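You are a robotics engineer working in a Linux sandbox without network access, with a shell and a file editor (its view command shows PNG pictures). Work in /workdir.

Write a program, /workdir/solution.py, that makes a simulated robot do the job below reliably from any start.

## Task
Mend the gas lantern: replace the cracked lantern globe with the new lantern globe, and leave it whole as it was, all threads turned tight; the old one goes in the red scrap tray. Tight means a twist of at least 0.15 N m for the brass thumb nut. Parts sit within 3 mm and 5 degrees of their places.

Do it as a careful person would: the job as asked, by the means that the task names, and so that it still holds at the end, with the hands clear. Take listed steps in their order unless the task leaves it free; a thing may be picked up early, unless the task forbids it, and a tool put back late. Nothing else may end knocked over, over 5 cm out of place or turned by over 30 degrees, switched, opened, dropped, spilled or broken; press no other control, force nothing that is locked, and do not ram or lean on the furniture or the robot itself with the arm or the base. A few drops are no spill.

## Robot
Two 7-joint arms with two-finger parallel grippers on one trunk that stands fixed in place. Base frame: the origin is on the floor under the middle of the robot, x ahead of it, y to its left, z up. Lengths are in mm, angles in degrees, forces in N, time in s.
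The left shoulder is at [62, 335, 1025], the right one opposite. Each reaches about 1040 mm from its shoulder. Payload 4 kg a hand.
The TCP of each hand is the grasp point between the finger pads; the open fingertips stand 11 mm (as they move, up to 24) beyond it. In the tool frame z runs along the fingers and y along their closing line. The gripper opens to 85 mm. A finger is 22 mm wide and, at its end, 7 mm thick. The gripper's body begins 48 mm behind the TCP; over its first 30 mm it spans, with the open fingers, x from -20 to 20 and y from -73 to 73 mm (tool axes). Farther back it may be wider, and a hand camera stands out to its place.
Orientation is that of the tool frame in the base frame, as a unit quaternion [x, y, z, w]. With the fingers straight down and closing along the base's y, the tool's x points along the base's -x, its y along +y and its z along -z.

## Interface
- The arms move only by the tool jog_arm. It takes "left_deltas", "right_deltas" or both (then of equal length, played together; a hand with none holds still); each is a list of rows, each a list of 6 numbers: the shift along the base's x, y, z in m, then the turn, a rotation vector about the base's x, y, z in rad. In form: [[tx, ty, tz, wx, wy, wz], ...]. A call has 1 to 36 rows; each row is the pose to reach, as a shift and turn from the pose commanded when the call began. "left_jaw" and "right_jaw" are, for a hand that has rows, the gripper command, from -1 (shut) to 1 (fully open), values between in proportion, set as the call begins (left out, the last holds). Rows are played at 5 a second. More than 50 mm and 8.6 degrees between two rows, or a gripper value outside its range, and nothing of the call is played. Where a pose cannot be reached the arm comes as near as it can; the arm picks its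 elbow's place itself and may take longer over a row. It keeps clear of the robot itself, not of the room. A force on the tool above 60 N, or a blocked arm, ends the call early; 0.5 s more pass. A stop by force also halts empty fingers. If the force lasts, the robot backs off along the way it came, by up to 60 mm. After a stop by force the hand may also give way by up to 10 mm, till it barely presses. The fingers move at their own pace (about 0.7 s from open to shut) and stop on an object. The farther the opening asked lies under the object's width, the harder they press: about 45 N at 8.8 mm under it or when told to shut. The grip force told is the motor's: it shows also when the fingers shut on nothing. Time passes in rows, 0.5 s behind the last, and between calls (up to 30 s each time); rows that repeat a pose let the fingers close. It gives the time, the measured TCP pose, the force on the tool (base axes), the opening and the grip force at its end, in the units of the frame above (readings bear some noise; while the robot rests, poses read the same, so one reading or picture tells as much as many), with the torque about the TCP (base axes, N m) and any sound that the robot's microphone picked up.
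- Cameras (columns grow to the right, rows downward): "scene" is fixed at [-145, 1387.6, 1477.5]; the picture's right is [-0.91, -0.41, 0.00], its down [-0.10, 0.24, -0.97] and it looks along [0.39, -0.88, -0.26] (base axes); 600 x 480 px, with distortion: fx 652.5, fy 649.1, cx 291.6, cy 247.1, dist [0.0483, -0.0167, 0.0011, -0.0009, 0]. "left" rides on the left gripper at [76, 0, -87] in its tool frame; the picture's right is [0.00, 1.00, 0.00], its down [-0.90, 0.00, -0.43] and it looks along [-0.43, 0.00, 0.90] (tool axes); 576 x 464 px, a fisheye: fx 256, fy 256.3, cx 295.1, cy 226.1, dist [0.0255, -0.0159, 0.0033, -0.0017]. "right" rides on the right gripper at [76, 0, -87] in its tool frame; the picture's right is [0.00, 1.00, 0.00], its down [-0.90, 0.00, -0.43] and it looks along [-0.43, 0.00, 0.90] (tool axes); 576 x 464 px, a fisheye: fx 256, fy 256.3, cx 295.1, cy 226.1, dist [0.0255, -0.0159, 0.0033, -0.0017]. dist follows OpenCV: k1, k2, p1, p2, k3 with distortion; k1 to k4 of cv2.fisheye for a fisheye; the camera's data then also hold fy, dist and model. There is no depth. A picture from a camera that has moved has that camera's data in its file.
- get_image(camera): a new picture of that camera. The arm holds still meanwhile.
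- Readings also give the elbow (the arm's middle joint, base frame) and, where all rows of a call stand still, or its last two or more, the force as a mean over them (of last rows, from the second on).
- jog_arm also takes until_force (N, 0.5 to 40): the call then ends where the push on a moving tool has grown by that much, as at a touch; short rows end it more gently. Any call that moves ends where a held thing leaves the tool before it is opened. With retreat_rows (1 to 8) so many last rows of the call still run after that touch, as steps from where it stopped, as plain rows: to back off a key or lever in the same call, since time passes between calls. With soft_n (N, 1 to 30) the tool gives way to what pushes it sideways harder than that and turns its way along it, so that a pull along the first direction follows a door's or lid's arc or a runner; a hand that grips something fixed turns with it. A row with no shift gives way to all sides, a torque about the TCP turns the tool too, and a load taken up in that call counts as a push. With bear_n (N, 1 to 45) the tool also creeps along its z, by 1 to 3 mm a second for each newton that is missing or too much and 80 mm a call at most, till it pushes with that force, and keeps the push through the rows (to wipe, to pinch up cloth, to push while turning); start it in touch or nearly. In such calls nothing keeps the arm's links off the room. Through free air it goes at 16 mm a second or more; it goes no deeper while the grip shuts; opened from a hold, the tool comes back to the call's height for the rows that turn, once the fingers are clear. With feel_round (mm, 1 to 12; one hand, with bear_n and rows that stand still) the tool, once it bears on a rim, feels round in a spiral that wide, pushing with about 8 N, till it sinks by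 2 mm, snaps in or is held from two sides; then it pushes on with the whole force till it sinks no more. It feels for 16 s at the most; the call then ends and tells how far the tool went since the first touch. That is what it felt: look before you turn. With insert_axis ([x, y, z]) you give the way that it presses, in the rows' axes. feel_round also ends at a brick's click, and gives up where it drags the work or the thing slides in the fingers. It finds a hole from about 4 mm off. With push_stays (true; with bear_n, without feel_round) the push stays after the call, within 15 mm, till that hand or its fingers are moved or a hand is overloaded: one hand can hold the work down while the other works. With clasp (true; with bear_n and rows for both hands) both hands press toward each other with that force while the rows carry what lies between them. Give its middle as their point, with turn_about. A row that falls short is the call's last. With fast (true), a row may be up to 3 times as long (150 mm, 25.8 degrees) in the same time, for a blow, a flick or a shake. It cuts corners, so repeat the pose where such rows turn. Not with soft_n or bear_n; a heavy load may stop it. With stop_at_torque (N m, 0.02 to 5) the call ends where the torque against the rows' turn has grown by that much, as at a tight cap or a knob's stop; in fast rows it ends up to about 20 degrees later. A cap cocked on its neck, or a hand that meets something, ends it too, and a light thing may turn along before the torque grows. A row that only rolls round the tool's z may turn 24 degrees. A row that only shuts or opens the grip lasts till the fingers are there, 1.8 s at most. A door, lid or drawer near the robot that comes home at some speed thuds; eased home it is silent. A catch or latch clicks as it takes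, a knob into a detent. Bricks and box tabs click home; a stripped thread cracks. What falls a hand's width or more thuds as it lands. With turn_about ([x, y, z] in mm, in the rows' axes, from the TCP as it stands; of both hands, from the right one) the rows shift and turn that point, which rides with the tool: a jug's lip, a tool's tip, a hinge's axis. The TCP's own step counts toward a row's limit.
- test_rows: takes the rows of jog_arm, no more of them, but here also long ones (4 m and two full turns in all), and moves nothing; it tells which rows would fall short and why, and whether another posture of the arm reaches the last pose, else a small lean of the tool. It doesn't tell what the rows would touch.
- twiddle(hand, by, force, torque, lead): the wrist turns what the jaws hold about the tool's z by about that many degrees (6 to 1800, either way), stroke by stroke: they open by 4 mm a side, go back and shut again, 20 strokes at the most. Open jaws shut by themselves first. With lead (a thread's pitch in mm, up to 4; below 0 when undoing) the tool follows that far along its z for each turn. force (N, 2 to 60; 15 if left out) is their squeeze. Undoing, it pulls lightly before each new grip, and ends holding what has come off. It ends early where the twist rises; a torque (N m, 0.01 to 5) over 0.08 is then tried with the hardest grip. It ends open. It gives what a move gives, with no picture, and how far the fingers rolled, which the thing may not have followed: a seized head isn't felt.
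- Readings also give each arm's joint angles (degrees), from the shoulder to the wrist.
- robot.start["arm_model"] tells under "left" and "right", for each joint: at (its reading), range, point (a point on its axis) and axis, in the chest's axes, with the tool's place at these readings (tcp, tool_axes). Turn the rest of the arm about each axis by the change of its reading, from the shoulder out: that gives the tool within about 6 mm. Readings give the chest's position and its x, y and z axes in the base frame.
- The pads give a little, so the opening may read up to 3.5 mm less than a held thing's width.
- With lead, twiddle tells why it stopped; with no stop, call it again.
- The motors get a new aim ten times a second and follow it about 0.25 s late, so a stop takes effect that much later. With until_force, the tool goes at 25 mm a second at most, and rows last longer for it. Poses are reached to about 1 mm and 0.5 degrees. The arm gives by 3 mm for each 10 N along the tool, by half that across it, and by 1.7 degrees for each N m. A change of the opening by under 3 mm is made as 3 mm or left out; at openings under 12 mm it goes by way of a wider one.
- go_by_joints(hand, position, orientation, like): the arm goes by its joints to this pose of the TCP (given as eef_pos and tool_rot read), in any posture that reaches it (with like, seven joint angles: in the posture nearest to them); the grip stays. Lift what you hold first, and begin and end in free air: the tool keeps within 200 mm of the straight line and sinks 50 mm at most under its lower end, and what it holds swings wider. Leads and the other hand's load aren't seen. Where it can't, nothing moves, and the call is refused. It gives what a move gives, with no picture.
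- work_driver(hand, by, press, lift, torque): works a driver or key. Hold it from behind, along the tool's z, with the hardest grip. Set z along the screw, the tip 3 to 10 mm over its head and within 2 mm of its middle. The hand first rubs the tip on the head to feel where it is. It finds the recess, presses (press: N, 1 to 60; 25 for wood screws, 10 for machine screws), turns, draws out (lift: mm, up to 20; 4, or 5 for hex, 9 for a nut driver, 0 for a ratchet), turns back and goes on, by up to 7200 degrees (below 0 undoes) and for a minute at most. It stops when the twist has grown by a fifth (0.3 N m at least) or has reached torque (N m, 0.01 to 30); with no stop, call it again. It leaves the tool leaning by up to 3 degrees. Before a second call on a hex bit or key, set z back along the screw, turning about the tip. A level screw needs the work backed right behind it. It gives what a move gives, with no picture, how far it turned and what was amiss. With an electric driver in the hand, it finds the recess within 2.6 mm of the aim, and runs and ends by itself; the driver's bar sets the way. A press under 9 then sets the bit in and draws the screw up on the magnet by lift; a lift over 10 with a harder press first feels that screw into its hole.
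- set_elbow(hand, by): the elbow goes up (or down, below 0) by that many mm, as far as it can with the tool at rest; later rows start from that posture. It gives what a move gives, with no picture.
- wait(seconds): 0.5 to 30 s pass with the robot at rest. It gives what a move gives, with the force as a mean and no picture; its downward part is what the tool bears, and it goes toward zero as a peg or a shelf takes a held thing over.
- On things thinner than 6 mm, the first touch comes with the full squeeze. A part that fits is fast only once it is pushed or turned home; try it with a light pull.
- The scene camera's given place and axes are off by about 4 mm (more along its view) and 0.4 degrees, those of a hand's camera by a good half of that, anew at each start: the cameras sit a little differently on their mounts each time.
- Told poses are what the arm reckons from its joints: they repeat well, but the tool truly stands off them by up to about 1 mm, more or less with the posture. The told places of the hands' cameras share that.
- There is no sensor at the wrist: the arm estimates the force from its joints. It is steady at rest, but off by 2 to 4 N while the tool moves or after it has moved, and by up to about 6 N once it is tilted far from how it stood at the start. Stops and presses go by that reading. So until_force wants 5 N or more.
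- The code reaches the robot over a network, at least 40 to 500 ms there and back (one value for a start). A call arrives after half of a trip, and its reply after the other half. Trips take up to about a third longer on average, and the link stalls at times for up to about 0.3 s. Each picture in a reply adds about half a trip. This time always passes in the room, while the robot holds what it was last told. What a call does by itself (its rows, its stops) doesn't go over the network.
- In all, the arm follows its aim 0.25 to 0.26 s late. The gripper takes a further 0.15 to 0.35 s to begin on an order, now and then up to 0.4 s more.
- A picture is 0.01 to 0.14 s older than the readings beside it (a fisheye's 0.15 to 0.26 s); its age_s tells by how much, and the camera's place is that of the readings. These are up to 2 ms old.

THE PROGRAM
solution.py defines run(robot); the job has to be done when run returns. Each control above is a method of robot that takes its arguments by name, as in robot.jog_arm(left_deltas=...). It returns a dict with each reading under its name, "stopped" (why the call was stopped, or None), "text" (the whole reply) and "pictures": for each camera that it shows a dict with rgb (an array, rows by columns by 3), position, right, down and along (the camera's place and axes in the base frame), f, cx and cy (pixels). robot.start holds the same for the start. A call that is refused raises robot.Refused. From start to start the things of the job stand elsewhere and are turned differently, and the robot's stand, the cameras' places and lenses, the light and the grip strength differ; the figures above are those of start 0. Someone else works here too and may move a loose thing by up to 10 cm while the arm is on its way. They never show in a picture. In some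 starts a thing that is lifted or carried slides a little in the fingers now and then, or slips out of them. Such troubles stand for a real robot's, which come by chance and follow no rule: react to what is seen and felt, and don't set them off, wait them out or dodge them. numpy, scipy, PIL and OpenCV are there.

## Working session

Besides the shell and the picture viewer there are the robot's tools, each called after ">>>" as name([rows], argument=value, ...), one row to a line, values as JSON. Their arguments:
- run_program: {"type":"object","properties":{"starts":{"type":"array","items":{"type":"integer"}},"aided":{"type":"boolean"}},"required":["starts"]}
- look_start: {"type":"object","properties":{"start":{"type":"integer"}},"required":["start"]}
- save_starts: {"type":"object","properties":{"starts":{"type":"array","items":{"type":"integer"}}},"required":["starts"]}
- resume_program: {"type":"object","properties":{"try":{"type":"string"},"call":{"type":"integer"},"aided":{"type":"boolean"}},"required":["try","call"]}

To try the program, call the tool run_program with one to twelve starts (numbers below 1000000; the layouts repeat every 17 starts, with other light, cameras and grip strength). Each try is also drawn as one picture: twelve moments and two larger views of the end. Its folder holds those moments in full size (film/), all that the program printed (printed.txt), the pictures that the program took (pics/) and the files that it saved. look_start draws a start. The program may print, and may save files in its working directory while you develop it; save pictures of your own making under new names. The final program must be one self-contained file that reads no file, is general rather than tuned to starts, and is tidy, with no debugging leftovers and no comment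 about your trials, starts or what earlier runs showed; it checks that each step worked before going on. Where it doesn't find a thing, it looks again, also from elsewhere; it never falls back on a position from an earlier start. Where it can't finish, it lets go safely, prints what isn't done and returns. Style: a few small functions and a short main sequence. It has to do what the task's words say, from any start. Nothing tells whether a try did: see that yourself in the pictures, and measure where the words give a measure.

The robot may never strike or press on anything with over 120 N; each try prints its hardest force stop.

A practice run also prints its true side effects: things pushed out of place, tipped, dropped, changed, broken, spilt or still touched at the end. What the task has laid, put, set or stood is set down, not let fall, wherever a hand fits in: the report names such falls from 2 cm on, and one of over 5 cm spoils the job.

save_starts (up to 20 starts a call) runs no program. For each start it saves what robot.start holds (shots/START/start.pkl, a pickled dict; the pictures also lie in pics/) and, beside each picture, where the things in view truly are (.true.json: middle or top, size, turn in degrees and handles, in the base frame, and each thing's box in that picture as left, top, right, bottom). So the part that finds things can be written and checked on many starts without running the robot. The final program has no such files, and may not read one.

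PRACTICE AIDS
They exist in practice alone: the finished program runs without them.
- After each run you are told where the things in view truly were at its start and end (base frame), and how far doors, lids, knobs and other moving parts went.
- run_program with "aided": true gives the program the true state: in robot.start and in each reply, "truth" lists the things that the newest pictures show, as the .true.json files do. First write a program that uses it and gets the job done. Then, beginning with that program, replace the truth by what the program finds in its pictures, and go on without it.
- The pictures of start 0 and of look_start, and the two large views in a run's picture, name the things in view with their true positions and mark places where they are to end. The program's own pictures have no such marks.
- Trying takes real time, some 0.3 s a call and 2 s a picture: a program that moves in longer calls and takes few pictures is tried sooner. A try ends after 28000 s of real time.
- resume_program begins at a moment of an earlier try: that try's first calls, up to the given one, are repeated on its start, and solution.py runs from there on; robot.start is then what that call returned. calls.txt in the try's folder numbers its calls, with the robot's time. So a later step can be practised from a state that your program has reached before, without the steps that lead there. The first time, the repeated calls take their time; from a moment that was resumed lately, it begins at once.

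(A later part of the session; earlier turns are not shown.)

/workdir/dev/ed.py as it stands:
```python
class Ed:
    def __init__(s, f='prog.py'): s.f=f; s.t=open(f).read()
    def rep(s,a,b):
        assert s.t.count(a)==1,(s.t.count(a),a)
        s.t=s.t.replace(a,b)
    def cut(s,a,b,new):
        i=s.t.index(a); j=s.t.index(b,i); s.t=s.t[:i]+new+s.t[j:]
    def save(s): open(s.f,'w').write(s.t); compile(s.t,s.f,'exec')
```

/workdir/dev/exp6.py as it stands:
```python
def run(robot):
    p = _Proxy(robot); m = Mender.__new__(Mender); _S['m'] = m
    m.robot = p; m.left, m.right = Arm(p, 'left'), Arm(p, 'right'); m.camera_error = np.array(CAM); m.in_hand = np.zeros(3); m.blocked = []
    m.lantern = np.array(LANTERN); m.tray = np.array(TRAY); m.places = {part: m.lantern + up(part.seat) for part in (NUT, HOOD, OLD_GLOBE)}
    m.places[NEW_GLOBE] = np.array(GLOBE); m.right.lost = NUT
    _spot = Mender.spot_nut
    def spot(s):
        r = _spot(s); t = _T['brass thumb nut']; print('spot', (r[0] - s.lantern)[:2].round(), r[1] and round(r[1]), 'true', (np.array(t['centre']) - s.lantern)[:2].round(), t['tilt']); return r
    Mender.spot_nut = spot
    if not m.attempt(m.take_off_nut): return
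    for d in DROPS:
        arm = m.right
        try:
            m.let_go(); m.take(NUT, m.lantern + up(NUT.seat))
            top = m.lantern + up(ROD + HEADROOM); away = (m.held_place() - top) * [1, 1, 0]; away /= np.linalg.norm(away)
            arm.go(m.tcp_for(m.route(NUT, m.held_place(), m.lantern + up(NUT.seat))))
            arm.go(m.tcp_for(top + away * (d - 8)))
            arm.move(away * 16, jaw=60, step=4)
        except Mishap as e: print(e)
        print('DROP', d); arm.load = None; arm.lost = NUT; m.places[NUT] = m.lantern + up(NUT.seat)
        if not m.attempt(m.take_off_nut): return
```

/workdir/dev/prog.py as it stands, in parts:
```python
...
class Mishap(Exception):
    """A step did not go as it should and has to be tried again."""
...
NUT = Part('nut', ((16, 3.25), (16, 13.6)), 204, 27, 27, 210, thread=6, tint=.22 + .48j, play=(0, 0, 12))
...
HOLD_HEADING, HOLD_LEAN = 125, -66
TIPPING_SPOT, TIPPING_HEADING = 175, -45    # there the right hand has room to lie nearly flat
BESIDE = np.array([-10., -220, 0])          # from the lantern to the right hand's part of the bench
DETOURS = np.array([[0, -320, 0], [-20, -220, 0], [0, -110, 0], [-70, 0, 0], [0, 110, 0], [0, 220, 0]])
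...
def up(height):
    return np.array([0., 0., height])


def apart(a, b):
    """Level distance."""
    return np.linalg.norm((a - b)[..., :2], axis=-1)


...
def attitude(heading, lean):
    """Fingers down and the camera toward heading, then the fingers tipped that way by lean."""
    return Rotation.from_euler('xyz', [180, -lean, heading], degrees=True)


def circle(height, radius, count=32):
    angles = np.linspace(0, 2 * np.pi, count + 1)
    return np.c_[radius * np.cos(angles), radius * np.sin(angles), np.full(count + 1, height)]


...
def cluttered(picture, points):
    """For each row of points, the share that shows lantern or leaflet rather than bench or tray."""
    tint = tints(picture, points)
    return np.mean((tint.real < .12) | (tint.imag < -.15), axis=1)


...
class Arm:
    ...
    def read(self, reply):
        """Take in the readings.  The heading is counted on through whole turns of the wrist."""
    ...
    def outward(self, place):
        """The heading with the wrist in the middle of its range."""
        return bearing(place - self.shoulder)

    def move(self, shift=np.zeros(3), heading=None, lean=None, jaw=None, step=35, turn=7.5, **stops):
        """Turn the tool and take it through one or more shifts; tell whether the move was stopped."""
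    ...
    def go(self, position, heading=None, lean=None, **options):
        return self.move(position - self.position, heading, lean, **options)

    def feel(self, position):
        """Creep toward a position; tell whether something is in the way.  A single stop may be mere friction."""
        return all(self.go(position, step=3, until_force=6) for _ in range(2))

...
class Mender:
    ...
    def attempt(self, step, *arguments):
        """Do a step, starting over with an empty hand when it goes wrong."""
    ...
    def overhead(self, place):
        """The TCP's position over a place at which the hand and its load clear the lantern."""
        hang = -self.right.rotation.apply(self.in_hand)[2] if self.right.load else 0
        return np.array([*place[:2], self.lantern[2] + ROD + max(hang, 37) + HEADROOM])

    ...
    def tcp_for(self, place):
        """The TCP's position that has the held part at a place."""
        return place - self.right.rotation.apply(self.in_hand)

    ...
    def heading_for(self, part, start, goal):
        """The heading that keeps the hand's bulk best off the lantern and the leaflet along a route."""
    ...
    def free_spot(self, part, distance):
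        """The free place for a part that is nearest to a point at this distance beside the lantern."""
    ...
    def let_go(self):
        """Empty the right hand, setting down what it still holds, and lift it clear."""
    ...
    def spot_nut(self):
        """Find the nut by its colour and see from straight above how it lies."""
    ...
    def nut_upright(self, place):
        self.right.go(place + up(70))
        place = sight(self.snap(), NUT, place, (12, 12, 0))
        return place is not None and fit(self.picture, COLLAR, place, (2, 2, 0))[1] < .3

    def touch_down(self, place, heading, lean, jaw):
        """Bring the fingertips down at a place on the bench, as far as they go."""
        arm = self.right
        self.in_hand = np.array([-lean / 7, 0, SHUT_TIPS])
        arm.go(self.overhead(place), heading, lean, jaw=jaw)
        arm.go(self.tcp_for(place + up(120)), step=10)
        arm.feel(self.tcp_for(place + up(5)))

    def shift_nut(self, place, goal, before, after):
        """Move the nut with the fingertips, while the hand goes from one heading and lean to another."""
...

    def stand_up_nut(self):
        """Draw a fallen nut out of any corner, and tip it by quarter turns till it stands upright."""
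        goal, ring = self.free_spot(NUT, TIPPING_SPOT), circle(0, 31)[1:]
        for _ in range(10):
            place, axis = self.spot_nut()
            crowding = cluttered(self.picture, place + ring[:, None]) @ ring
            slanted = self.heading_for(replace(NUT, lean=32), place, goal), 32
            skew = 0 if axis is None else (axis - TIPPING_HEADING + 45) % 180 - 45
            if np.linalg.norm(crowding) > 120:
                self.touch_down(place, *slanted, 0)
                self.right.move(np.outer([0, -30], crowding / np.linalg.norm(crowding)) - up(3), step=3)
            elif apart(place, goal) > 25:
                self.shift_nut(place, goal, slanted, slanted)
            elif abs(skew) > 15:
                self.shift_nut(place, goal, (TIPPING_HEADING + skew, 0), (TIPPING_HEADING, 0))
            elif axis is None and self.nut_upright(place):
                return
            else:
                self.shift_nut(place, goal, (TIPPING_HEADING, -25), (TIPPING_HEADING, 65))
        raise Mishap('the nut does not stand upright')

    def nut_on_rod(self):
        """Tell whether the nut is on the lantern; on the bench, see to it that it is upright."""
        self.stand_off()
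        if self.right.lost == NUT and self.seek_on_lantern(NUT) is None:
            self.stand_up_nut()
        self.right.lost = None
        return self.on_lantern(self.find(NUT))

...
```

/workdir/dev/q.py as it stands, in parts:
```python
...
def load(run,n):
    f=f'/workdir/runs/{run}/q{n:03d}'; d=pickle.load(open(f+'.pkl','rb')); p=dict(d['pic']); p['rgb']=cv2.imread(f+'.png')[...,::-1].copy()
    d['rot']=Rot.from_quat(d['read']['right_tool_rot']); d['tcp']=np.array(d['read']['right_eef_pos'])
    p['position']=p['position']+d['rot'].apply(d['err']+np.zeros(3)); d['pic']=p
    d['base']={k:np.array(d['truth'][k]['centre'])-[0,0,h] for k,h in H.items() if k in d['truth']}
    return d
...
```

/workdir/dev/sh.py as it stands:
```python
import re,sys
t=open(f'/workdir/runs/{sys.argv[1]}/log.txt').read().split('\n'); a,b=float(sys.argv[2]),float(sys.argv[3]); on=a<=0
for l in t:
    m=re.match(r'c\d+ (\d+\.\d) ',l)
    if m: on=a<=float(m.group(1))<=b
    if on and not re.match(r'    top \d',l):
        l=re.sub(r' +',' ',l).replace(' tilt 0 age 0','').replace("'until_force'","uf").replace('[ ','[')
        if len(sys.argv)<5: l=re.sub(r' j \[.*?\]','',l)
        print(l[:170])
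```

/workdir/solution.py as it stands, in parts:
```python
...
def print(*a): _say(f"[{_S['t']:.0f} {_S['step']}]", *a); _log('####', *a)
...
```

```bash
cd /workdir; python dev/sh.py 029_start13 533 662 | grep -v "top tip"; ls runs/029_start13/film
```

```text
c142 534.0 r [431.2 -243.4 1126.9] h14 l0 w 85.3 F [1.1 0.9 0.7] 
 pic 32 call 143
#### spot [1. -173.] None true [2. -175.] 180
c144 537.0 r [506.2 -223.6 929.7] h14 l0 w 85.3 F [1.7 0.4 -0.5] 
 pic 33 call 145
 sight nut (12, 12, 0) [508.5 -223.4 859.4] 1.15 err [1.5 0.6 -0.6] tilt 180 age 8
c146 539.7 r [505.4 -222.7 1127.5] h-45 l-25 w 47.2 F [0.2 0.7 0. ] 
c147 542.9 r [510.9 -227.8 1002.2] h-45 l-25 w 47.2 F [3.4 0.2 0.3] 
c148 550.7 r [511.5 -227.5 889.4] h-45 l-25 w 47.2 F [1.3 1.9 1.8] {uf: 6} 
c149 552.7 r [511.3 -227.4 888.7] h-45 l-25 w 27.9 F [1.6 2. 1.9] 
c150 554.0 r [510.9 -227.5 910.7] h-45 l-25 w 27.9 F [1.3 1.8 -1.7] 
c151 554.9 r [510.5 -230. 909.2] h-45 l-25 w 27.9 F [0.8 2.1 -0.5] 
c152 558.0 r [505.4 -225.7 915.2] h-45 l65 w 27.9 F [1.1 3.7 0.9] 
c153 561.7 r [495.7 -215.9 881.5] h-45 l65 w 27.9 F [1. 3.9 2.9] {uf: 6} STOP 
c154 562.9 r [495.6 -216. 881.5] h-45 l65 w 27.9 F [0.6 3.2 2.2] {uf: 6} STOP 
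 lower loose nut [0. -176. 0.] 15.0 signed 15.0
c155 564.1 r [495.6 -216. 881.4] h-45 l65 w 47.7 F [0.5 3.1 1.5] 
c156 567.0 r [495.6 -216.1 1126.1] h-45 l65 w 47.7 F [0.3 2.2 0.7] 
c157 570.1 r [431.9 -243.5 1126.8] h14 l-0 w 85.3 F [0.8 2.3 1.3] 
 pic 34 call 158
#### spot [2. -185.] -45 true [2. -185.] 90
c159 572.8 r [507.9 -234. 1128. ] h-45 l-25 w 47.2 F [2.4 0.8 0. ] 
c160 576.0 r [511.9 -239. 1002.8] h-45 l-25 w 47.2 F [2.7 0.2 0. ] 
c161 583.8 r [512.3 -239.6 887.3] h-45 l-25 w 47.2 F [1.8 0.1 2.2] {uf: 6} 
c162 585.2 r [512.3 -239.6 887.6] h-45 l-25 w 26.0 F [1.7 0. 2.4] 
c163 586.4 r [512.7 -239. 910.5] h-45 l-25 w 25.6 F [1.1 0.7 -0.3] 
c164 587.3 r [510.5 -230.4 909.9] h-45 l-25 w 25.6 F [3.2 0.6 -0.6] 
c165 590.7 r [506.8 -227.9 914.6] h-45 l49 w 25.6 F [0.3 2.8 0. ] right hand out of reach, approached as far as the arm can: row 11 (row 11: joint 1, 6 at its end (1 is a
c166 592.1 r [505. -228.3 906.8] h-45 l49 w 25.6 F [0.7 2.5 1.5] {uf: 6} right hand out of reach, approached as far as the arm can: row 4 (row 4: joint 1, 6 at its end (1
 lower loose nut [0. -176. 0.] inf signed 34.1
c167 593.5 r [505. -228.3 906.9] h-45 l49 w 46.8 F [0.6 2.6 1.9] 
c168 595.5 r [505.5 -228.5 1128.3] h-45 l49 w 46.8 F [1.3 3.1 0.5] 
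c169 598.4 r [431.3 -243.4 1126.2] h14 l0 w 85.3 F [1. 1.5 1. ] 
 pic 35 call 170
c171 599.4 r [411.5 -227.9 1127.1] h17 l0 w 85.3 F [1. 0.9 0.2] 
 pic 36 call 172
#### spot [-21. -154.] None true [-21. -156.] 180
c173 601.2 r [485. -202.9 1128. ] h31 l32 w 47.2 F [0.5 3.7 -1.1] 
c174 604.6 r [476.3 -208.1 1002. ] h30 l32 w 47.2 F [1.1 3.9 0.1] 
c175 612.4 r [477.1 -207.9 888.3] h30 l32 w 47.2 F [0.6 1.8 1.5] {uf: 6} 
c176 613.9 r [477.1 -207.9 888.5] h30 l32 w 27.3 F [0.5 1.8 1.7] 
c177 615.1 r [477. -208.8 909.3] h30 l32 w 27.3 F [1.2 1.9 -1.6] 
c178 615.9 r [498.1 -231.1 909.2] h30 l32 w 27.3 F [0.3 2. -0.1] 
c179 616.8 r [505.2 -224. 914.6] h30 l32 w 27.3 F [1. 0.8 -0.5] 
c180 619.8 r [500.2 -228.2 888.1] h30 l33 w 26.0 F [1. 1.8 1. ] {uf: 6} STOP 
c181 621.0 r [500.5 -228.2 888. ] h31 l33 w 26.0 F [1.2 1.8 0.7] {uf: 6} STOP 
 lower loose nut [0. -176. 0.] 5.7 signed 5.7
c182 622.4 r [500.6 -228.2 888.2] h30 l32 w 46.8 F [1.1 2.7 0.4] 
c183 624.4 r [499.6 -228.1 1128. ] h31 l32 w 46.8 F [1.3 2.9 -0.4] 
c184 626.1 r [432.9 -244. 1127.2] h14 l-0 w 85.3 F [1.8 1.1 0.3] 
 pic 37 call 185
#### spot [2. -174.] None true [3. -175.] 180
c186 629.1 r [506.6 -223.9 929.9] h14 l-0 w 85.3 F [2.2 0.8 0.9] 
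 pic 38 call 187
 sight nut (12, 12, 0) [509.3 -223.8 859.4] 1.12 err [1.3 0.2 -0.6] tilt 180 age 8
c188 632.5 r [508.2 -222.7 1126.2] h-45 l-25 w 47.2 F [1.6 1.3 -0.2] 
c189 635.7 r [512.1 -227.8 1003.2] h-45 l-25 w 47.2 F [2.4 2.2 1.5] 
c190 643.6 r [512.5 -227.9 887.7] h-45 l-25 w 47.2 F [2.7 1.2 0.4] {uf: 6} 
c191 645.5 r [512.5 -228.1 887.5] h-45 l-25 w 27.5 F [2.8 1.2 0.5] 
c192 646.7 r [513.4 -228.5 910.4] h-45 l-25 w 27.5 F [0.8 1.6 -1. ] 
c193 647.5 r [509.8 -230.4 909.8] h-45 l-25 w 27.5 F [1.8 2.1 -0.6] 
c194 650.9 r [506.9 -227.3 914. ] h-45 l49 w 27.5 F [1.6 3.2 -0.3] right hand out of reach, approached as far as the arm can: row 11 (row 11: joint 1, 6 at its end (1 is 
c195 652.1 r [506.5 -227.8 908.7] h-45 l49 w 27.5 F [2.3 1.9 -0.3] {uf: 6} right hand out of reach, approached as far as the arm can: row 3 (row 3: joint 1, 6 at its end 
 lower loose nut [0. -176. 0.] inf signed 36.1
c196 653.5 r [506.5 -227.8 908.8] h-45 l49 w 47.2 F [2.3 1.9 0.3] 
c197 655.5 r [505.9 -228.4 1128.4] h-45 l49 w 47.2 F [0.3 2.8 0. ] 
c198 658.5 r [431.9 -242.9 1126.8] h14 l0 w 85.3 F [1.8 1.5 0.5] 
 pic 39 call 199
#### spot [-14. -178.] None true [-13. -178.] 0
c200 661.3 r [491.3 -227.9 929.6] h14 l0 w 85.3 F [1.5 0.7 0.9] 
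 pic 40 call 201
 sight nut (12, 12, 0) [492. -226.9 859.4] 1.49 err [0. 0.1 -0.6]
00_279s.png
01_314s.png
02_350s.png
03_369s.png
04_413s.png
05_458s.png
06_511s.png
07_570s.png
08_636s.png
09_669s.png
10_743s.png
11_813s.png
```

```bash
cd /workdir; cat > dev/exp7.py <<'E'

def run(robot):
    arm = Arm(robot, 'right')
    for lx, ly in ((505, -100), (505, -50), (505, 50), (605, -100), (605, 50)):
        spot = np.array([lx - 10., ly - 175, 885])
        arm.go(spot + up(242), arm.outward(spot), 0)
        out = []
        for h in (-45, -30, -15, 0, 15, 30):
            poses = [(242, arm.heading + (h - arm.heading) * s, -20 * s) for s in np.linspace(0, 1, 6)[1:]] + [(z, h, -20) for z in np.linspace(242, 25, 7)[1:]]
            poses += [(25, h, l) for l in np.linspace(-20, 70, 13)[1:]] + [(-5, h, 70)]
            rows = [[*((spot + up(z) - arm.position) / 1000), *(attitude(a, l) * arm.rotation.inv()).as_rotvec()] for z, a, l in poses]
            t = robot.test_rows(right_deltas=rows)['text']
            import re
            out.append(f"{h}:" + ('ok' if 'short' not in t and 'out of reach' not in t else re.sub(r'\s+', ' ', t)[:90]))
        print(lx, ly, out)
E
(cat dev/prog.py; cat dev/exp7.py) > solution.py
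```

```text
(no output)
```

>>> resume_program(try="runs/022_start13", call=143, aided=true)

```text
start 13: the program ran to its end; ended at 294 s after 35 calls; force stops 0; side effects: none; picture: runs/030_start13/film.png
truly, at the start (base frame, mm): new lantern globe middle [497.0, -207.0, 894.0], turned -3.0 degrees; lantern hood middle [505.0, -50.0, 1046.0], turned -90.0 degrees; brass thumb nut middle [505.0, -50.0, 1066.0], turned -90.0 degrees; cracked lantern globe middle [505.0, -50.0, 1006.0], turned -90.0 degrees; red scrap tray top [600.0, 125.0, 864.0], turned -91.0 degrees; purple gas lantern middle [505.0, -50.0, 964.0], turned -90.0 degrees; red scrap tray middle [600.0, 125.0, 872.0], turned -91.0 degrees; lantern leaflet middle [694.0, -180.0, 993.0], turned -90.0 degrees
truly, at the end (base frame, mm): new lantern globe middle [504.0, -357.0, 894.0], turned -3.0 degrees; lantern hood middle [506.0, -50.0, 1046.0], turned -90.0 degrees; brass thumb nut middle [587.0, -133.0, 873.0], turned 93.0 degrees; cracked lantern globe middle [506.0, -50.0, 1006.0], turned -90.0 degrees; red scrap tray top [600.0, 125.0, 864.0], turned -91.0 degrees; lantern leaflet middle [694.0, -180.0, 993.0], turned -90.0 degrees; purple gas lantern middle [506.0, -50.0, 964.0], turned -90.0 degrees; roti press handle middle [840.0, -140.0, 1017.0], turned to -0.0 degrees (shut 0.0, open 80.0); green lime middle [769.0, 61.0, 880.0], turned 108.0 degrees; red scrap tray middle [600.0, 125.0, 872.0], turned -91.0 degrees; green lime middle [749.0, 116.0, 880.0], turned 108.0 degrees; green lime middle [769.0, 171.0, 880.0], turned 108.0 degrees
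truly, parts that move: roti press handle turns from 0 (shut) to 80 (open) degrees: -0 at the start, -0 to -0 on the way, -0 at the end; pressure lamp air pump slides from 0 (shut) to 35 (open) mm: -0 at the start, -0 to -0 on the way, -0 at the end
505 -100 ['-45:ok', '-30:ok', '-15:right hand would fall short: row 22, 23, 24 (row 22: joint 4 at its end (1 is at the shoul', '0:right hand would fall short: row 21, 22, 23, 24 (row 21: joint 4 at its end (1 is at the s', '15:right hand would fall short: row 21, 22, 23, 24 (row 21: joint 4 at its end (1 is at the s', '30:right hand would fall short: row 22, 23, 24 (row 22: joint 4 at its end (1 is at the shoul']
505 -50 ['-45:ok', '-30:ok', '-15:ok', '0:right hand would fall short: row 21, 22, 23, 24 (row 21: joint 4 at its end (1 is at the s', '15:right hand would fall short: row 21, 22, 23, 24 (row 21: joint 4 at its end (1 is at the s', '30:right hand would fall short: row 22, 23, 24 (row 22: joint 4 at its end (1 is at the shoul']
505 50 ['-45:ok', '-30:ok', '-15:ok', '0:right hand would fall short: row 5 (row 5: joint 6 at its end (1 is at the shoulder); shor', '15:right hand would fall short: row 5, 22, 23, 24 (row 5: joint 6 at its end (1 is at the sho', '30:right hand would fall short: row 5, 22, 23, 24 (row 5: joint 6 at its end (1 is at the sho']
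605 -100 ['-45:right hand would fall short: row 3, 4, 5 (row 3: joint 6 at its end (1 is at the shoulder)', '-30:right hand would fall short: row 3, 4, 5, 6 (row 3: joint 6 at its end (1 is at the should', '-15:right hand would fall short: row 3, 4, 5, 6, 7 (row 3: joint 6 at its end (1 is at the sho', '0:right hand would fall short: row 3, 4, 5, 6, 7 (row 3: joint 6 at its end (1 is at the sho', '15:right hand would fall short: row 3, 4, 5, 6, 7 (row 3: joint 6 at its end (1 is at the sho', '30:right hand would fall short: row 3, 4, 5, 6 (row 3: joint 6 at its end (1 is at the should']
605 50 ['-45:right hand would fall short: row 2, 3, 4, 5 (row 2: joint 6 at its end (1 is at the should', '-30:right hand would fall short: row 2, 3, 4, 5, 6 (row 2: joint 6 at its end (1 is at the sho', '-15:right hand would fall short: row 2, 3, 4, 5, 6, 7 (row 2: joint 6 at its end (1 is at the ', '0:right hand would fall short: row 2, 3, 4, 5, 6, 7, 8 (row 2: joint 6 at its end (1 is at t', '15:right hand would fall short: row 2, 3, 4, 5, 6, 7, 8 (row 2: joint 6 at its end (1 is at t', '30:right hand would fall short: row 2, 3, 4, 5, 6, 7, 8 (row 2: joint 6 at its end (1 is at t']
```

```bash
cd /workdir; python - <<'E'
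import sys; sys.path.insert(0,'dev')
from ed import Ed
e=Ed('dev/prog.py')
e.rep('''TIPPING_SPOT, TIPPING_HEADING = 175, -45    # there the right hand has room to lie nearly flat
''','''TIPPING_SPOT = 175                          # this far beside the lantern the hand has room to lean
''')
e.cut("    def stand_up_nut(","    def nut_on_rod(",'''    def stand_up_nut(self):
        """Draw a fallen nut out of any corner, and tip it by quarter turns till it stands upright."""
        goal, ring = self.free_spot(NUT, TIPPING_SPOT), circle(0, 31)[1:]
        ahead = self.right.outward(goal) - 30
        for _ in range(10):
            place, axis = self.spot_nut()
            crowding = cluttered(self.picture, place + ring[:, None]) @ ring
            slanted = self.heading_for(replace(NUT, lean=32), place, goal), 32
            if np.linalg.norm(crowding) > 120:
                self.touch_down(place, *slanted, 0)
                self.right.move(np.outer([0, -30], crowding / np.linalg.norm(crowding)) - up(3), step=3)
            elif apart(place, goal) > 25:
                self.shift_nut(place, goal, slanted, slanted)
            elif axis is not None:
                self.shift_nut(place, goal, (ahead + (axis - ahead + 90) % 180 - 90, 0), (ahead, 50))
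            elif self.nut_upright(place):
                return
            else:
                self.shift_nut(place, goal, (ahead + 180, -38), (ahead, 50))
        raise Mishap('the nut does not stand upright')

''')
e.save()
s=open('dev/exp6.py').read()
s=s[:s.index("    for d in DROPS")]+'''    for yaw in YAWS:
        arm = m.right; m.let_go()
        place, _ = m.spot_nut(); goal = m.free_spot(NUT, TIPPING_SPOT); ahead = arm.outward(goal) - 30
        try:
            m.shift_nut(place, goal, (ahead + 180, -38), (ahead, 50))
            if yaw:
                place, axis = m.spot_nut(); m.shift_nut(place, goal + [20, 40, 0], (ahead, 0), (ahead + yaw, 0))
        except Mishap as e: print(e)
        print('YAW', yaw); arm.lost = NUT
        if not m.attempt(m.take_off_nut): return
'''
open('dev/exp8.py','w').write(s)
E
(cat dev/prog.py dev/wrap.py; echo 'CAM,LANTERN,TRAY,GLOBE=[-2,2.8,3.1],[505.,-50,859.4],[600.,125,864],[504.,-357,859.4]; TRIES=4; YAWS=[0,70,130]'; cat dev/exp8.py) > solution.py
```

```text
(no output)
```

>>> resume_program(try="runs/022_start13", call=143, aided=true)

```text
start 13: the program ran to its end; ended at 916 s after 342 calls; force stops 0; side effects: none; picture: runs/031_start13/film.png
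truly, at the start (base frame, mm): new lantern globe middle [497.0, -207.0, 894.0], turned -3.0 degrees; lantern hood middle [505.0, -50.0, 1046.0], turned -90.0 degrees; brass thumb nut middle [505.0, -50.0, 1066.0], turned -90.0 degrees; cracked lantern globe middle [505.0, -50.0, 1006.0], turned -90.0 degrees; red scrap tray top [600.0, 125.0, 864.0], turned -91.0 degrees; purple gas lantern middle [505.0, -50.0, 964.0], turned -90.0 degrees; red scrap tray middle [600.0, 125.0, 872.0], turned -91.0 degrees; lantern leaflet middle [694.0, -180.0, 993.0], turned -90.0 degrees
truly, at the end (base frame, mm): new lantern globe middle [503.0, -361.0, 894.0], turned -3.0 degrees; lantern hood middle [506.0, -50.0, 1046.0], turned -90.0 degrees; brass thumb nut middle [505.0, -259.0, 868.0], turned 19.0 degrees; cracked lantern globe middle [506.0, -50.0, 1006.0], turned -90.0 degrees; red scrap tray top [600.0, 125.0, 864.0], turned -91.0 degrees; lantern leaflet middle [695.0, -180.0, 993.0], turned -90.0 degrees; purple gas lantern middle [506.0, -50.0, 964.0], turned -90.0 degrees; roti press handle middle [840.0, -140.0, 1017.0], turned to -0.0 degrees (shut 0.0, open 80.0); pressure lamp air pump middle [557.0, -643.0, 1024.0], slid to -0.0 (shut 0.0, open 35.0); pressure lamp middle [470.0, -658.0, 1051.0], turned 5.0 degrees
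truly, parts that move: roti press handle turns from 0 (shut) to 80 (open) degrees: -0 at the start, -0 to -0 on the way, -0 at the end; pressure lamp air pump slides from 0 (shut) to 35 (open) mm: -0 at the start, -0 to -0 on the way, -0 at the end; pressure lamp spark button slides from 0 (shut) to 4 (open) mm: -0 at the start, -0 to -0 on the way, -0 at the end; pressure lamp fuel valve turns from 0 (shut) to 120 (open) degrees: 0 at the start, 0 to 0 on the way, 0 at the end
[296 take_off_nut ] spot [ 81. -82.] 0.0 true [ 81. -83.] 90
[318 take_off_nut ] spot [ 63. -80.] None true [ 63. -82.] 0
[350 take_off_nut ] spot [   0. -171.] None true [   1. -173.] 0
[371 take_off_nut ] Mishap: the fingers missed the nut.
[386 take_off_nut ] spot [ -18. -112.] None true [ -17. -114.] 0
[414 take_off_nut ] spot [   3. -174.] None true [   4. -176.] 0
[450 take_off_nut ] spot [   0. -210.] None true [  -0. -210.] 0
[471 take_off_nut ] the right arm was stopped
[471 take_off_nut ] YAW 0
[483 take_off_nut ] spot [  -1. -208.] None true [  -1. -209.] 0
[511 take_off_nut ] spot [   4. -173.] None true [   4. -174.] 0
[547 take_off_nut ] spot [  -1. -209.] None true [   0. -210.] 0
[588 take_off_nut ] spot [   6. -176.] -9 true [   5. -179.] 90
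[614 take_off_nut ] YAW 70
[625 take_off_nut ] spot [  21. -137.] 72 true [  19. -139.] 90
[654 take_off_nut ] spot [   2. -171.] 45 true [   1. -174.] 90
[686 take_off_nut ] spot [  -6. -172.] None true [  -7. -173.] 180
[716 take_off_nut ] spot [   3. -173.] -13 true [   1. -174.] 90
[746 take_off_nut ] spot [  -9. -169.] None true [  -9. -172.] 0
[782 take_off_nut ] spot [  -0. -209.] None true [  -1. -211.] 0
[816 take_off_nut ] spot [  31. -175.] None true [  30. -177.] 0
[841 take_off_nut ] YAW 130
[853 take_off_nut ] spot [  20. -134.] None true [  20. -136.] 0
[882 take_off_nut ] spot [   5. -168.] None true [   4. -170.] 0
```

```bash
cd /workdir; python dev/sh.py 031_start13 449 475 j | grep -v "top tip" | cut -c1-330; python dev/sh.py 031_start13 686 716 j | grep -v "top tip"| cut -c1-200;  python dev/sh.py 031_start13 783 816 j | grep -v "top tip"| cut -c1-200; python - <<'E'
import pickle,glob
last=None
for f in sorted(glob.glob('/workdir/runs/031_start13/q*.pkl')):
    d=pickle.load(open(f,'rb')); t=d['truth'].get('pressure lamp')
    if t and (t['centre'],t['yaw'])!=last: last=(t['centre'],t['yaw']); print(f[-8:],d['read']['time_s'],t)
E
```

```text
c90 449.7 r [429.6 -272.2 1126.7] h10 l-0 w 85.3 F [1.2 0.8 1. ] j [-9 9 -22 82 4 89 -3] 
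 pic 20 call 91
#### spot [0. -210.] None true [-0. -210.] 0
c92 450.8 r [420.5 -281.6 1127.8] h9 l-0 w 85.3 F [1.5 2.3 -0.7] j [-10 8 -21 84 3 89 -2] 
 pic 21 call 93
 sight new globe (130, 150, 0) [503.1 -356. 859.4] 0.98 err [-0.9 1. -0.6]
c94 456.7 r [505.3 -260.5 1128. ] h164 l-38 w 47.2 F [-0.4 2.7 -0.6] j [-18 -1 -42 104 30 50 126] 
c95 460.1 r [494.5 -255.9 1001.3] h164 l-38 w 47.2 F [1. 3. 0.4] j [-12 9 -44 123 60 38 90] 
c96 467.9 r [495.8 -256.4 887.1] h164 l-38 w 47.2 F [0.7 2.6 0.8] j [-1 26 -36 133 98 41 46] {uf: 6} 
c97 469.3 r [495.8 -256.4 887.1] h164 l-38 w 26.0 F [0.7 2.7 0.8] j [-1 26 -36 133 98 41 47] 
c98 470.7 r [495. -256.9 908.7] h164 l-38 w 0.0 F [0.5 2.8 -0.3] j [-2 22 -36 132 92 39 54] STOP stopped in row 3 (right hand): the held thing left the tool; the commande
#### the right arm was stopped
#### YAW 0
== take_off_nut 
c99 472.7 r [494.8 -256.3 1127.7] h164 l-38 w 0.0 F [1.9 1.4 -0.5] j [-20 -3 -43 105 29 50 126] 
c100 473.6 l [330.2 380.2 1200.3] h125 l-20 w 85.3 F [-0.5 -0.3 0.9] j [-10 -9 18 90 -17 96 -99] 
c101 474.4 l [330.2 380.2 1200.2] h125 l-20 w 85.3 F [-0.5 -0.3 0.9] j [-10 -9 18 90 -17 96 -99] 
c211 687.8 r [500.3 -219.7 927.9] h14 l-0 w 85.3 F [1.5 2.4 0.4] j [148 -58 91 97 -122 -86 130] 
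 pic 40 call 212
 sight nut (12, 12, 0) [500.2 -221.3 859.4] 1.07 err [1.2 0.7 -0.6] tilt 180 age 0
c213 690.4 r [499.2 -220.4 995.5] h65 l-12 w 47.2 F [1.1 1.8 1.6] j [161 -65 78 81 -115 -117 176] right hand out of reach, approached as far as the arm can: row 8 (row 8:
c214 691.3 r [498.1 -219.7 1003. ] h64 l-13 w 47.2 F [2. 2.1 -0.4] j [161 -64 77 81 -116 -118 175] 
c215 699.1 r [501.8 -220.2 890.1] h64 l-13 w 47.2 F [0.5 0.8 1.7] j [160 -70 88 91 -112 -104 173] {uf: 6} 
c216 700.6 r [502.3 -220.7 890.1] h65 l-13 w 26.0 F [1.1 1.3 0.8] j [159 -70 88 91 -112 -104 173] 
c217 701.8 r [500.1 -219.9 911.7] h65 l-13 w 26.0 F [0.7 1. 0.1] j [160 -68 87 90 -114 -106 174] 
c218 702.6 r [505.8 -223.4 911.7] h64 l-13 w 26.0 F [-0.3 1.2 0.1] j [159 -68 87 89 -113 -106 175] 
c219 706.2 r [506. -222.3 914. ] h-16 l50 w 26.0 F [1.3 2.2 -0.2] j [166 -52 103 138 -73 -92 39] 
c220 709.5 r [495.9 -219.7 886.6] h-16 l50 w 26.0 F [0. 4.2 1.6] j [171 -56 108 140 -70 -94 33] {uf: 6} STOP 
c221 710.7 r [495.5 -219.4 886.5] h-16 l50 w 26.0 F [-0.9 3.5 2.2] j [171 -56 108 140 -70 -94 33] {uf: 6} STOP 
 lower loose nut [0. -174. 0.] 15.8 signed 15.8
c222 712.2 r [495.5 -219.4 886.4] h-16 l50 w 46.8 F [-0.7 3.5 1.8] j [171 -56 108 140 -70 -94 33] 
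c223 714.2 r [495.5 -219.7 1128.3] h-16 l50 w 46.8 F [0.8 3.5 0.2] j [142 -34 67 116 -100 -92 75] 
c266 783.7 r [421.2 -280.3 1128.3] h9 l-0 w 85.3 F [2.1 0.8 0.5] j [131 -39 72 86 -142 -105 137] 
 pic 50 call 267
 sight new globe (130, 150, 0) [503.7 -358.5 859.4] 1.00 err [0.7 2.5 -0.6]
c268 786.5 r [442.1 -273.6 1127. ] h50 l-10 w 47.2 F [1.5 1.6 0.4] j [147 -44 79 76 -135 -117 175] right hand out of reach, approached as far as the arm can: row 7 (row 7
c269 790.0 r [505.3 -258.9 1003. ] h50 l-10 w 47.2 F [1. 0.8 2. ] j [152 -56 88 82 -125 -106 173] 
c270 797.8 r [504.8 -258.8 889.8] h50 l-10 w 47.2 F [0.6 0.1 1.6] j [152 -64 93 93 -118 -96 167] {uf: 6} 
c271 799.2 r [504.8 -258.7 889.8] h50 l-10 w 27.9 F [0.7 0. 1.7] j [152 -64 93 93 -118 -96 167] 
c272 800.4 r [505.3 -259.1 912. ] h50 l-10 w 27.9 F [0.4 0.6 -1.1] j [152 -63 92 91 -119 -98 168] 
c273 801.5 r [505.5 -223.3 910.7] h50 l-10 w 27.9 F [2.7 0.8 -0.1] j [157 -62 94 89 -120 -97 166] 
c274 804.8 r [506.3 -222.6 914.5] h-16 l50 w 27.9 F [0.4 3.5 -0.1] j [166 -50 105 138 -73 -89 39] 
c275 808.2 r [494. -219.1 884.4] h-15 l50 w 27.9 F [0.1 3.5 -0.2] j [172 -54 110 141 -70 -92 32] {uf: 6} STOP 
c276 809.4 r [493.9 -219.3 884.5] h-16 l50 w 27.9 F [0.1 3.9 0.1] j [172 -54 110 141 -70 -92 32] {uf: 6} STOP 
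 lower loose nut [0. -174. 0.] 13.7 signed 13.7
c277 810.7 r [493.9 -219.3 884.4] h-16 l50 w 47.7 F [0.1 4.4 -0.3] j [172 -54 110 141 -70 -92 32] 
c278 812.7 r [494.5 -219.6 1128.1] h-16 l50 w 47.7 F [1.4 2.7 -1.5] j [139 -32 67 116 -101 -88 76] 
c279 814.9 r [432.4 -241.6 1127.4] h14 l0 w 85.3 F [2.4 0.8 -0.3] j [140 -42 72 83 -138 -107 136] 
 pic 51 call 280
c281 816.0 r [462.7 -240.3 1126.6] h13 l-0 w 85.3 F [-0.2 1.3 0. ] j [144 -42 79 78 -138 -106 140] 
 pic 52 call 282
#### spot [31. -175.] None true [30. -177.] 0
q002.pkl 290.2 {'name': 'pressure lamp', 'centre': [467.0, -651.0, 1051.0], 'size': [203.0, 182.0, 383.0], 'yaw': 0.0, 'tilt': 0, 'foot_top_z': [860.0, 1243.0], 'at': 290.2}
q038.pkl 653.9 {'name': 'pressure lamp', 'centre': [468.0, -656.0, 1051.0], 'size': [203.0, 182.0, 383.0], 'yaw': 5.0, 'tilt': 0, 'foot_top_z': [860.0, 1243.0], 'at': 653.9}
q056.pkl 881.6 {'name': 'pressure lamp', 'centre': [470.0, -658.0, 1051.0], 'size': [203.0, 182.0, 383.0], 'yaw': 5.0, 'tilt': 0, 'foot_top_z': [860.0, 1243.0], 'at': 881.6}
```

```bash
cd /workdir; python dev/sh.py 031_start13 296 690 j | grep "^c.* r \[" | sed -e 's/ F \[[^]]*\]//; s/ w [0-9.]*//; s/{uf.*//; s/right hand out.*/OOR/' | awk 'NR%1==0' | awk '{print}' | sed -n '1,400p' | awk 'BEGIN{p=""} {k=$0; sub(/.*\] h/,"h",k); sub(/ j.*/,"",k); if(k!=p) print; p=k}' | cut -c1-110 | tail -62
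```

```text
c12 298.2 r [586.7 -132.7 1127.2] h63 l32 j [15 20 13 76 -34 70 67] 
c18 317.4 r [516.2 -159.3 1127.6] h21 l0 j [32 25 20 61 -8 96 7] 
c20 318.4 r [497.9 -159.9 1125.8] h22 l0 j [33 22 20 65 -8 94 7] 
c22 321.8 r [568. -129.8 1127.9] h78 l32 j [8 23 6 72 -34 79 80] 
c30 344.0 r [504.3 -231.1 887.6] h79 l32 j [-7 30 3 109 -46 49 121] 
c32 347.4 r [504.2 -232.2 1127.9] h78 l32 j [-5 14 5 83 -33 83 93] 
c33 350.1 r [431.9 -243.6 1126.4] h14 l0 j [16 9 4 82 0 89 1] 
c37 358.2 r [505.7 -220.5 1127.4] h164 l-38 j [14 1 -18 103 35 54 116] 
c38 361.4 r [495.4 -217.9 1001.4] h163 l-38 j [18 9 -17 121 56 39 88] 
c39 369.2 r [495.1 -218.8 886.8] h164 l-38 j [24 24 -11 131 92 33 45] 
c41 373.1 r [494.8 -218.3 1127.7] h163 l-38 j [4 0 -29 103 35 55 116] 
c44 379.2 r [441.8 -91.6 1127.3] h33 l-0 j [22 20 -15 68 5 93 -4] 
c46 382.2 r [420.9 -280.1 1126.6] h8 l0 j [4 7 -4 84 0 89 0] 
c48 384.8 r [431. -241. 1128.4] h15 l-0 j [8 9 -7 81 1 90 0] 
c50 386.1 r [416.7 -190.9 1126.8] h22 l-0 j [13 10 -11 81 2 89 -2] 
c52 387.9 r [486.4 -162.5 1127.8] h33 l32 j [6 -1 -8 101 -13 50 24] 
c54 399.7 r [479.1 -167.7 886.9] h34 l32 j [-9 22 -29 131 -35 -1 53] 
c58 405.2 r [505.3 -225.9 914.4] h33 l32 j [-19 19 -27 126 -34 10 60] 
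c63 414.4 r [430.9 -243.8 1127.7] h14 l1 j [-6 10 -22 81 4 89 -3] 
c65 416.6 r [507.8 -223.7 928.3] h14 l0 j [-1 29 -21 94 12 60 -10] 
c70 421.6 r [420.2 -281.2 1127.3] h8 l-0 j [-9 8 -19 84 2 89 -2] 
c72 423.6 r [433.9 -242.6 1127.1] h14 l-0 j [-4 11 -22 80 4 90 -3] 
c74 426.0 r [509.4 -223.7 1127.2] h57 l-0 j [-5 24 -30 65 11 95 34] 
c87 446.1 r [504.3 -260.3 1127.7] h57 l0 j [-10 21 -30 68 10 93 39] 
c90 449.7 r [429.6 -272.2 1126.7] h10 l-0 j [-9 9 -22 82 4 89 -3] 
c92 450.8 r [420.5 -281.6 1127.8] h9 l-0 j [-10 8 -21 84 3 89 -2] 
c94 456.7 r [505.3 -260.5 1128. ] h164 l-38 j [-18 -1 -42 104 30 50 126] 
c102 478.9 r [440.9 -91.8 1126.8] h33 l-0 j [14 22 -29 68 10 94 -8] 
c104 481.1 r [420.3 -282.3 1127.6] h9 l0 j [-8 7 -18 84 2 89 -1] 
c106 482.8 r [430.8 -271.8 1126.9] h9 l-0 j [-6 9 -19 82 3 90 -3] 
c108 485.1 r [504.9 -258.1 1128. ] h42 l32 j [-20 2 -13 98 -27 60 58] 
c120 510.7 r [432.5 -244. 1127.9] h14 l-0 j [-2 10 -19 81 4 90 -3] 
c124 515.1 r [509.7 -223.4 1128.7] h14 l0 j [3 22 -17 65 6 94 -4] 
c127 517.8 r [419.7 -280.9 1127.2] h9 l0 j [-5 7 -14 84 2 89 -1] 
c129 519.6 r [436.9 -241.2 1127.7] h14 l-0 j [0 11 -17 80 4 90 -3] 
c131 522.5 r [510.3 -223.2 1127.5] h-48 l-0 j [9 21 -6 66 2 93 -63] 
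c147 547.1 r [430.3 -272.9 1127.9] h10 l0 j [-3 9 -14 82 2 89 -1] 
c149 548.1 r [421.1 -281.2 1127.5] h8 l-0 j [-4 8 -13 84 2 89 -1] 
c151 554.0 r [504.6 -259.8 1127.4] h163 l-38 j [-9 -2 -33 105 30 50 125] 
c153 565.8 r [495.6 -255.7 887.2] h164 l-38 j [4 24 -29 133 99 37 45] 
c155 568.4 r [494.6 -256.4 908.8] h163 l-38 j [3 20 -29 132 91 35 53] 
c157 576.2 r [505.7 -226.5 913.7] h-16 l50 j [68 28 39 137 -60 -24 11] 
c162 588.2 r [432.2 -243.8 1127.8] h14 l-0 j [136 -31 85 83 -148 -99 148] 
c164 590.0 r [511.2 -226.7 1127.3] h-16 l0 j [153 -34 104 68 -146 -101 125] 
c170 608.3 r [526.2 -186.2 914.8] h54 l0 j [155 -58 96 91 -122 -84 171] 
c178 619.6 r [523.6 -186.6 1125.9] h53 l1 j [162 -53 73 63 -120 -118 175] 
c179 621.1 r [442. -91.9 1128.4] h33 l-1 j [170 -42 86 70 -135 -108 145] 
c181 623.3 r [420.9 -280.3 1127.4] h8 l1 j [130 -40 71 86 -141 -104 136] 
c183 625.4 r [454.4 -209.3 1127.1] h18 l-1 j [149 -41 81 77 -138 -106 141] 
c185 627.4 r [526.7 -185. 1127.7] h46 l32 j [133 -55 60 95 -120 -80 161] 
c196 653.9 r [432.6 -241.9 1128.4] h14 l-0 j [138 -37 78 82 -143 -103 141] 
c198 656.5 r [507.3 -219.3 1127.7] h45 l-0 j [154 -47 80 68 -129 -112 171] 
c204 674.7 r [507.1 -222.1 913.9] h-16 l50 j [166 -51 104 138 -73 -90 40] 
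c209 685.6 r [433.4 -241.3 1127.5] h14 l0 j [141 -43 71 83 -137 -108 135] 
c211 687.8 r [500.3 -219.7 927.9] h14 l-0 j [148 -58 91 97 -122 -86 130] 
```

```bash
cd /workdir; cat > dev/js.sh <<'E'
python dev/sh.py $1 $2 $3 j | grep "^c.* r \[" | sed -e 's/ F \[[^]]*\]//; s/ w [0-9.]*//; s/{uf.*//; s/right hand out.*/OOR/' | cut -c1-110
E
sh dev/js.sh 029_start13 533 600; python - <<'E'
import glob,re
for f in sorted(glob.glob('/workdir/runs/0[12][0-9]_*/log.txt')):
    js=[]
    for l in open(f):
        m=re.match(r'c\d+ (\S+) r .* j \[([^]]*)\]',l)
        if m: js.append([float(m[1])]+[int(x) for x in m[2].split()])
    if len(js)>100:
        import numpy as np; j=np.array(js); print(f.split('/')[-2],'j6min',j[:,6].min(),'j5',j[:,5].min(),j[:,5].max(),'j1',j[:,1].min(),j[:,1].max(),'j3',j[:,3].min(),j[:,3].max(), end=' | \n' )
E
```

```text
c142 534.0 r [431.2 -243.4 1126.9] h14 l0 j [-3 10 -19 81 3 89 -3] 
c144 537.0 r [506.2 -223.6 929.7] h14 l0 j [2 28 -17 94 9 60 -7] 
c146 539.7 r [505.4 -222.7 1127.5] h-45 l-25 j [-1 33 -6 52 -16 111 -53] 
c147 542.9 r [510.9 -227.8 1002.2] h-45 l-25 j [-2 35 -5 71 -15 91 -46] 
c148 550.7 r [511.5 -227.5 889.4] h-45 l-25 j [-2 42 -5 81 -15 75 -41] 
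c149 552.7 r [511.3 -227.4 888.7] h-45 l-25 j [-2 42 -5 81 -15 75 -41] 
c150 554.0 r [510.9 -227.5 910.7] h-45 l-25 j [-2 40 -5 79 -15 78 -42] 
c151 554.9 r [510.5 -230. 909.2] h-45 l-25 j [-2 40 -5 80 -15 78 -42] 
c152 558.0 r [505.4 -225.7 915.2] h-45 l65 j [84 52 50 119 52 36 -138] 
c153 561.7 r [495.7 -215.9 881.5] h-45 l65 j [85 56 48 119 50 35 -142] 
c154 562.9 r [495.6 -216. 881.5] h-45 l65 j [85 56 48 119 50 35 -142] 
c155 564.1 r [495.6 -216. 881.4] h-45 l65 j [85 56 48 119 50 35 -142] 
c156 567.0 r [495.6 -216.1 1126.1] h-45 l65 j [93 23 56 106 52 65 -111] 
c157 570.1 r [431.9 -243.5 1126.8] h14 l-0 j [136 -24 96 83 24 94 -24] 
c159 572.8 r [507.9 -234. 1128. ] h-45 l-25 j [154 -41 119 53 12 110 -71] 
c160 576.0 r [511.9 -239. 1002.8] h-45 l-25 j [150 -45 123 72 14 91 -68] 
c161 583.8 r [512.3 -239.6 887.3] h-45 l-25 j [150 -52 126 82 19 76 -67] 
c162 585.2 r [512.3 -239.6 887.6] h-45 l-25 j [150 -52 126 82 19 76 -67] 
c163 586.4 r [512.7 -239. 910.5] h-45 l-25 j [150 -51 125 81 18 78 -67] 
c164 587.3 r [510.5 -230.4 909.9] h-45 l-25 j [151 -51 125 81 18 78 -68] 
c165 590.7 r [506.8 -227.9 914.6] h-45 l49 j [175 -66 97 118 94 117 -152] OOR
c166 592.1 r [505. -228.3 906.8] h-45 l49 j [175 -67 98 119 94 117 -153] 
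c167 593.5 r [505. -228.3 906.9] h-45 l49 j [175 -67 98 119 94 117 -153] 
c168 595.5 r [505.5 -228.5 1128.3] h-45 l49 j [167 -30 97 99 73 103 -119] 
c169 598.4 r [431.3 -243.4 1126.2] h14 l0 j [139 -41 74 83 41 106 -43] 
c171 599.4 r [411.5 -227.9 1127.1] h17 l0 j [138 -38 74 86 37 103 -41] 
014_start13 j6min 8.0 j5 -38.0 31.0 j1 8.0 62.0 j3 -55.0 69.0 | 
014_start14 j6min 12.0 j5 -33.0 28.0 j1 3.0 70.0 j3 -45.0 55.0 | 
015_start17 j6min 7.0 j5 -32.0 27.0 j1 16.0 71.0 j3 -43.0 54.0 | 
015_start18 j6min 30.0 j5 -49.0 26.0 j1 29.0 82.0 j3 -37.0 72.0 | 
015_start19 j6min 32.0 j5 -43.0 25.0 j1 24.0 80.0 j3 -34.0 90.0 | 
015_start20 j6min 7.0 j5 -34.0 25.0 j1 20.0 66.0 j3 -40.0 56.0 | 
015_start21 j6min 20.0 j5 -34.0 40.0 j1 6.0 64.0 j3 -23.0 63.0 | 
015_start22 j6min 15.0 j5 -38.0 28.0 j1 15.0 59.0 j3 -43.0 61.0 | 
015_start23 j6min 12.0 j5 -34.0 27.0 j1 5.0 50.0 j3 -46.0 59.0 | 
015_start24 j6min 13.0 j5 -58.0 24.0 j1 5.0 64.0 j3 -34.0 81.0 | 
016_start21 j6min 11.0 j5 -33.0 34.0 j1 -2.0 60.0 j3 -25.0 61.0 | 
016_start25 j6min 31.0 j5 -58.0 25.0 j1 13.0 68.0 j3 -36.0 82.0 | 
016_start26 j6min 15.0 j5 -32.0 40.0 j1 -24.0 48.0 j3 -63.0 56.0 | 
016_start27 j6min 62.0 j5 -40.0 7.0 j1 23.0 60.0 j3 -11.0 63.0 | 
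016_start28 j6min 24.0 j5 -32.0 26.0 j1 11.0 59.0 j3 -47.0 60.0 | 
016_start29 j6min 11.0 j5 -33.0 29.0 j1 9.0 60.0 j3 -52.0 63.0 | 
022_start13 j6min 7.0 j5 -43.0 14.0 j1 -32.0 60.0 j3 -27.0 63.0 | 
022_start21 j6min 16.0 j5 -51.0 30.0 j1 -22.0 61.0 j3 -54.0 64.0 | 
022_start27 j6min 22.0 j5 -51.0 25.0 j1 -13.0 70.0 j3 -38.0 53.0 | 
025_start13 j6min 8.0 j5 -71.0 58.0 j1 -75.0 52.0 j3 -107.0 46.0 | 
027_start13 j6min 34.0 j5 -67.0 5.0 j1 -5.0 47.0 j3 -10.0 46.0 | 
029_start13 j6min -2.0 j5 -63.0 96.0 j1 -25.0 176.0 j3 -30.0 126.0 | 
```

```bash
cd /workdir; python - <<'E'
import sys; sys.path.insert(0,'dev')
from ed import Ed
e=Ed('dev/prog.py')
e.rep("ahead = self.right.outward(goal) - 30","aslant = self.right.outward(goal) - 60")
e.rep("self.shift_nut(place, goal, (ahead + (axis - ahead + 90) % 180 - 90, 0), (ahead, 50))","self.shift_nut(place, goal, (aslant + (axis - aslant + 90) % 180 - 90, 0), (aslant, 45))")
e.rep("self.shift_nut(place, goal, (ahead + 180, -38), (ahead, 50))","self.shift_nut(place, goal, (aslant, -34), (aslant, 45))")
e.rep('''        arm.go(self.overhead(place), heading, lean, jaw=jaw)
        arm.go(self.tcp_for(place + up(120)), step=10)
        arm.feel(self.tcp_for(place + up(5)))
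''','''        arm.go(self.overhead(place), heading, max(lean, 0), jaw=jaw)
        arm.go(place + up(130), heading, lean, step=10)
        arm.feel(self.tcp_for(place + up(5)))
''')
e.save()
e=Ed('dev/exp8.py')
e.rep("ahead = arm.outward(goal) - 30","ahead = arm.outward(goal) - 60")
e.rep("(ahead + 180, -38), (ahead, 50)","(ahead, -34), (ahead, 45)")
e.rep("m.shift_nut(place, goal, (ahead, -34)","m.shift_nut(place, goal, (ahead, 0), (ahead, 0)); m.shift_nut(goal, goal, (ahead, -34)")
e.save()
E
(cat dev/prog.py dev/wrap.py; echo 'CAM,LANTERN,TRAY,GLOBE=[-2,2.8,3.1],[505.,-50,859.4],[600.,125,864],[504.,-357,859.4]; TRIES=4; YAWS=[0,70,130]'; cat dev/exp8.py) > solution.py
```

```text
(no output)
```

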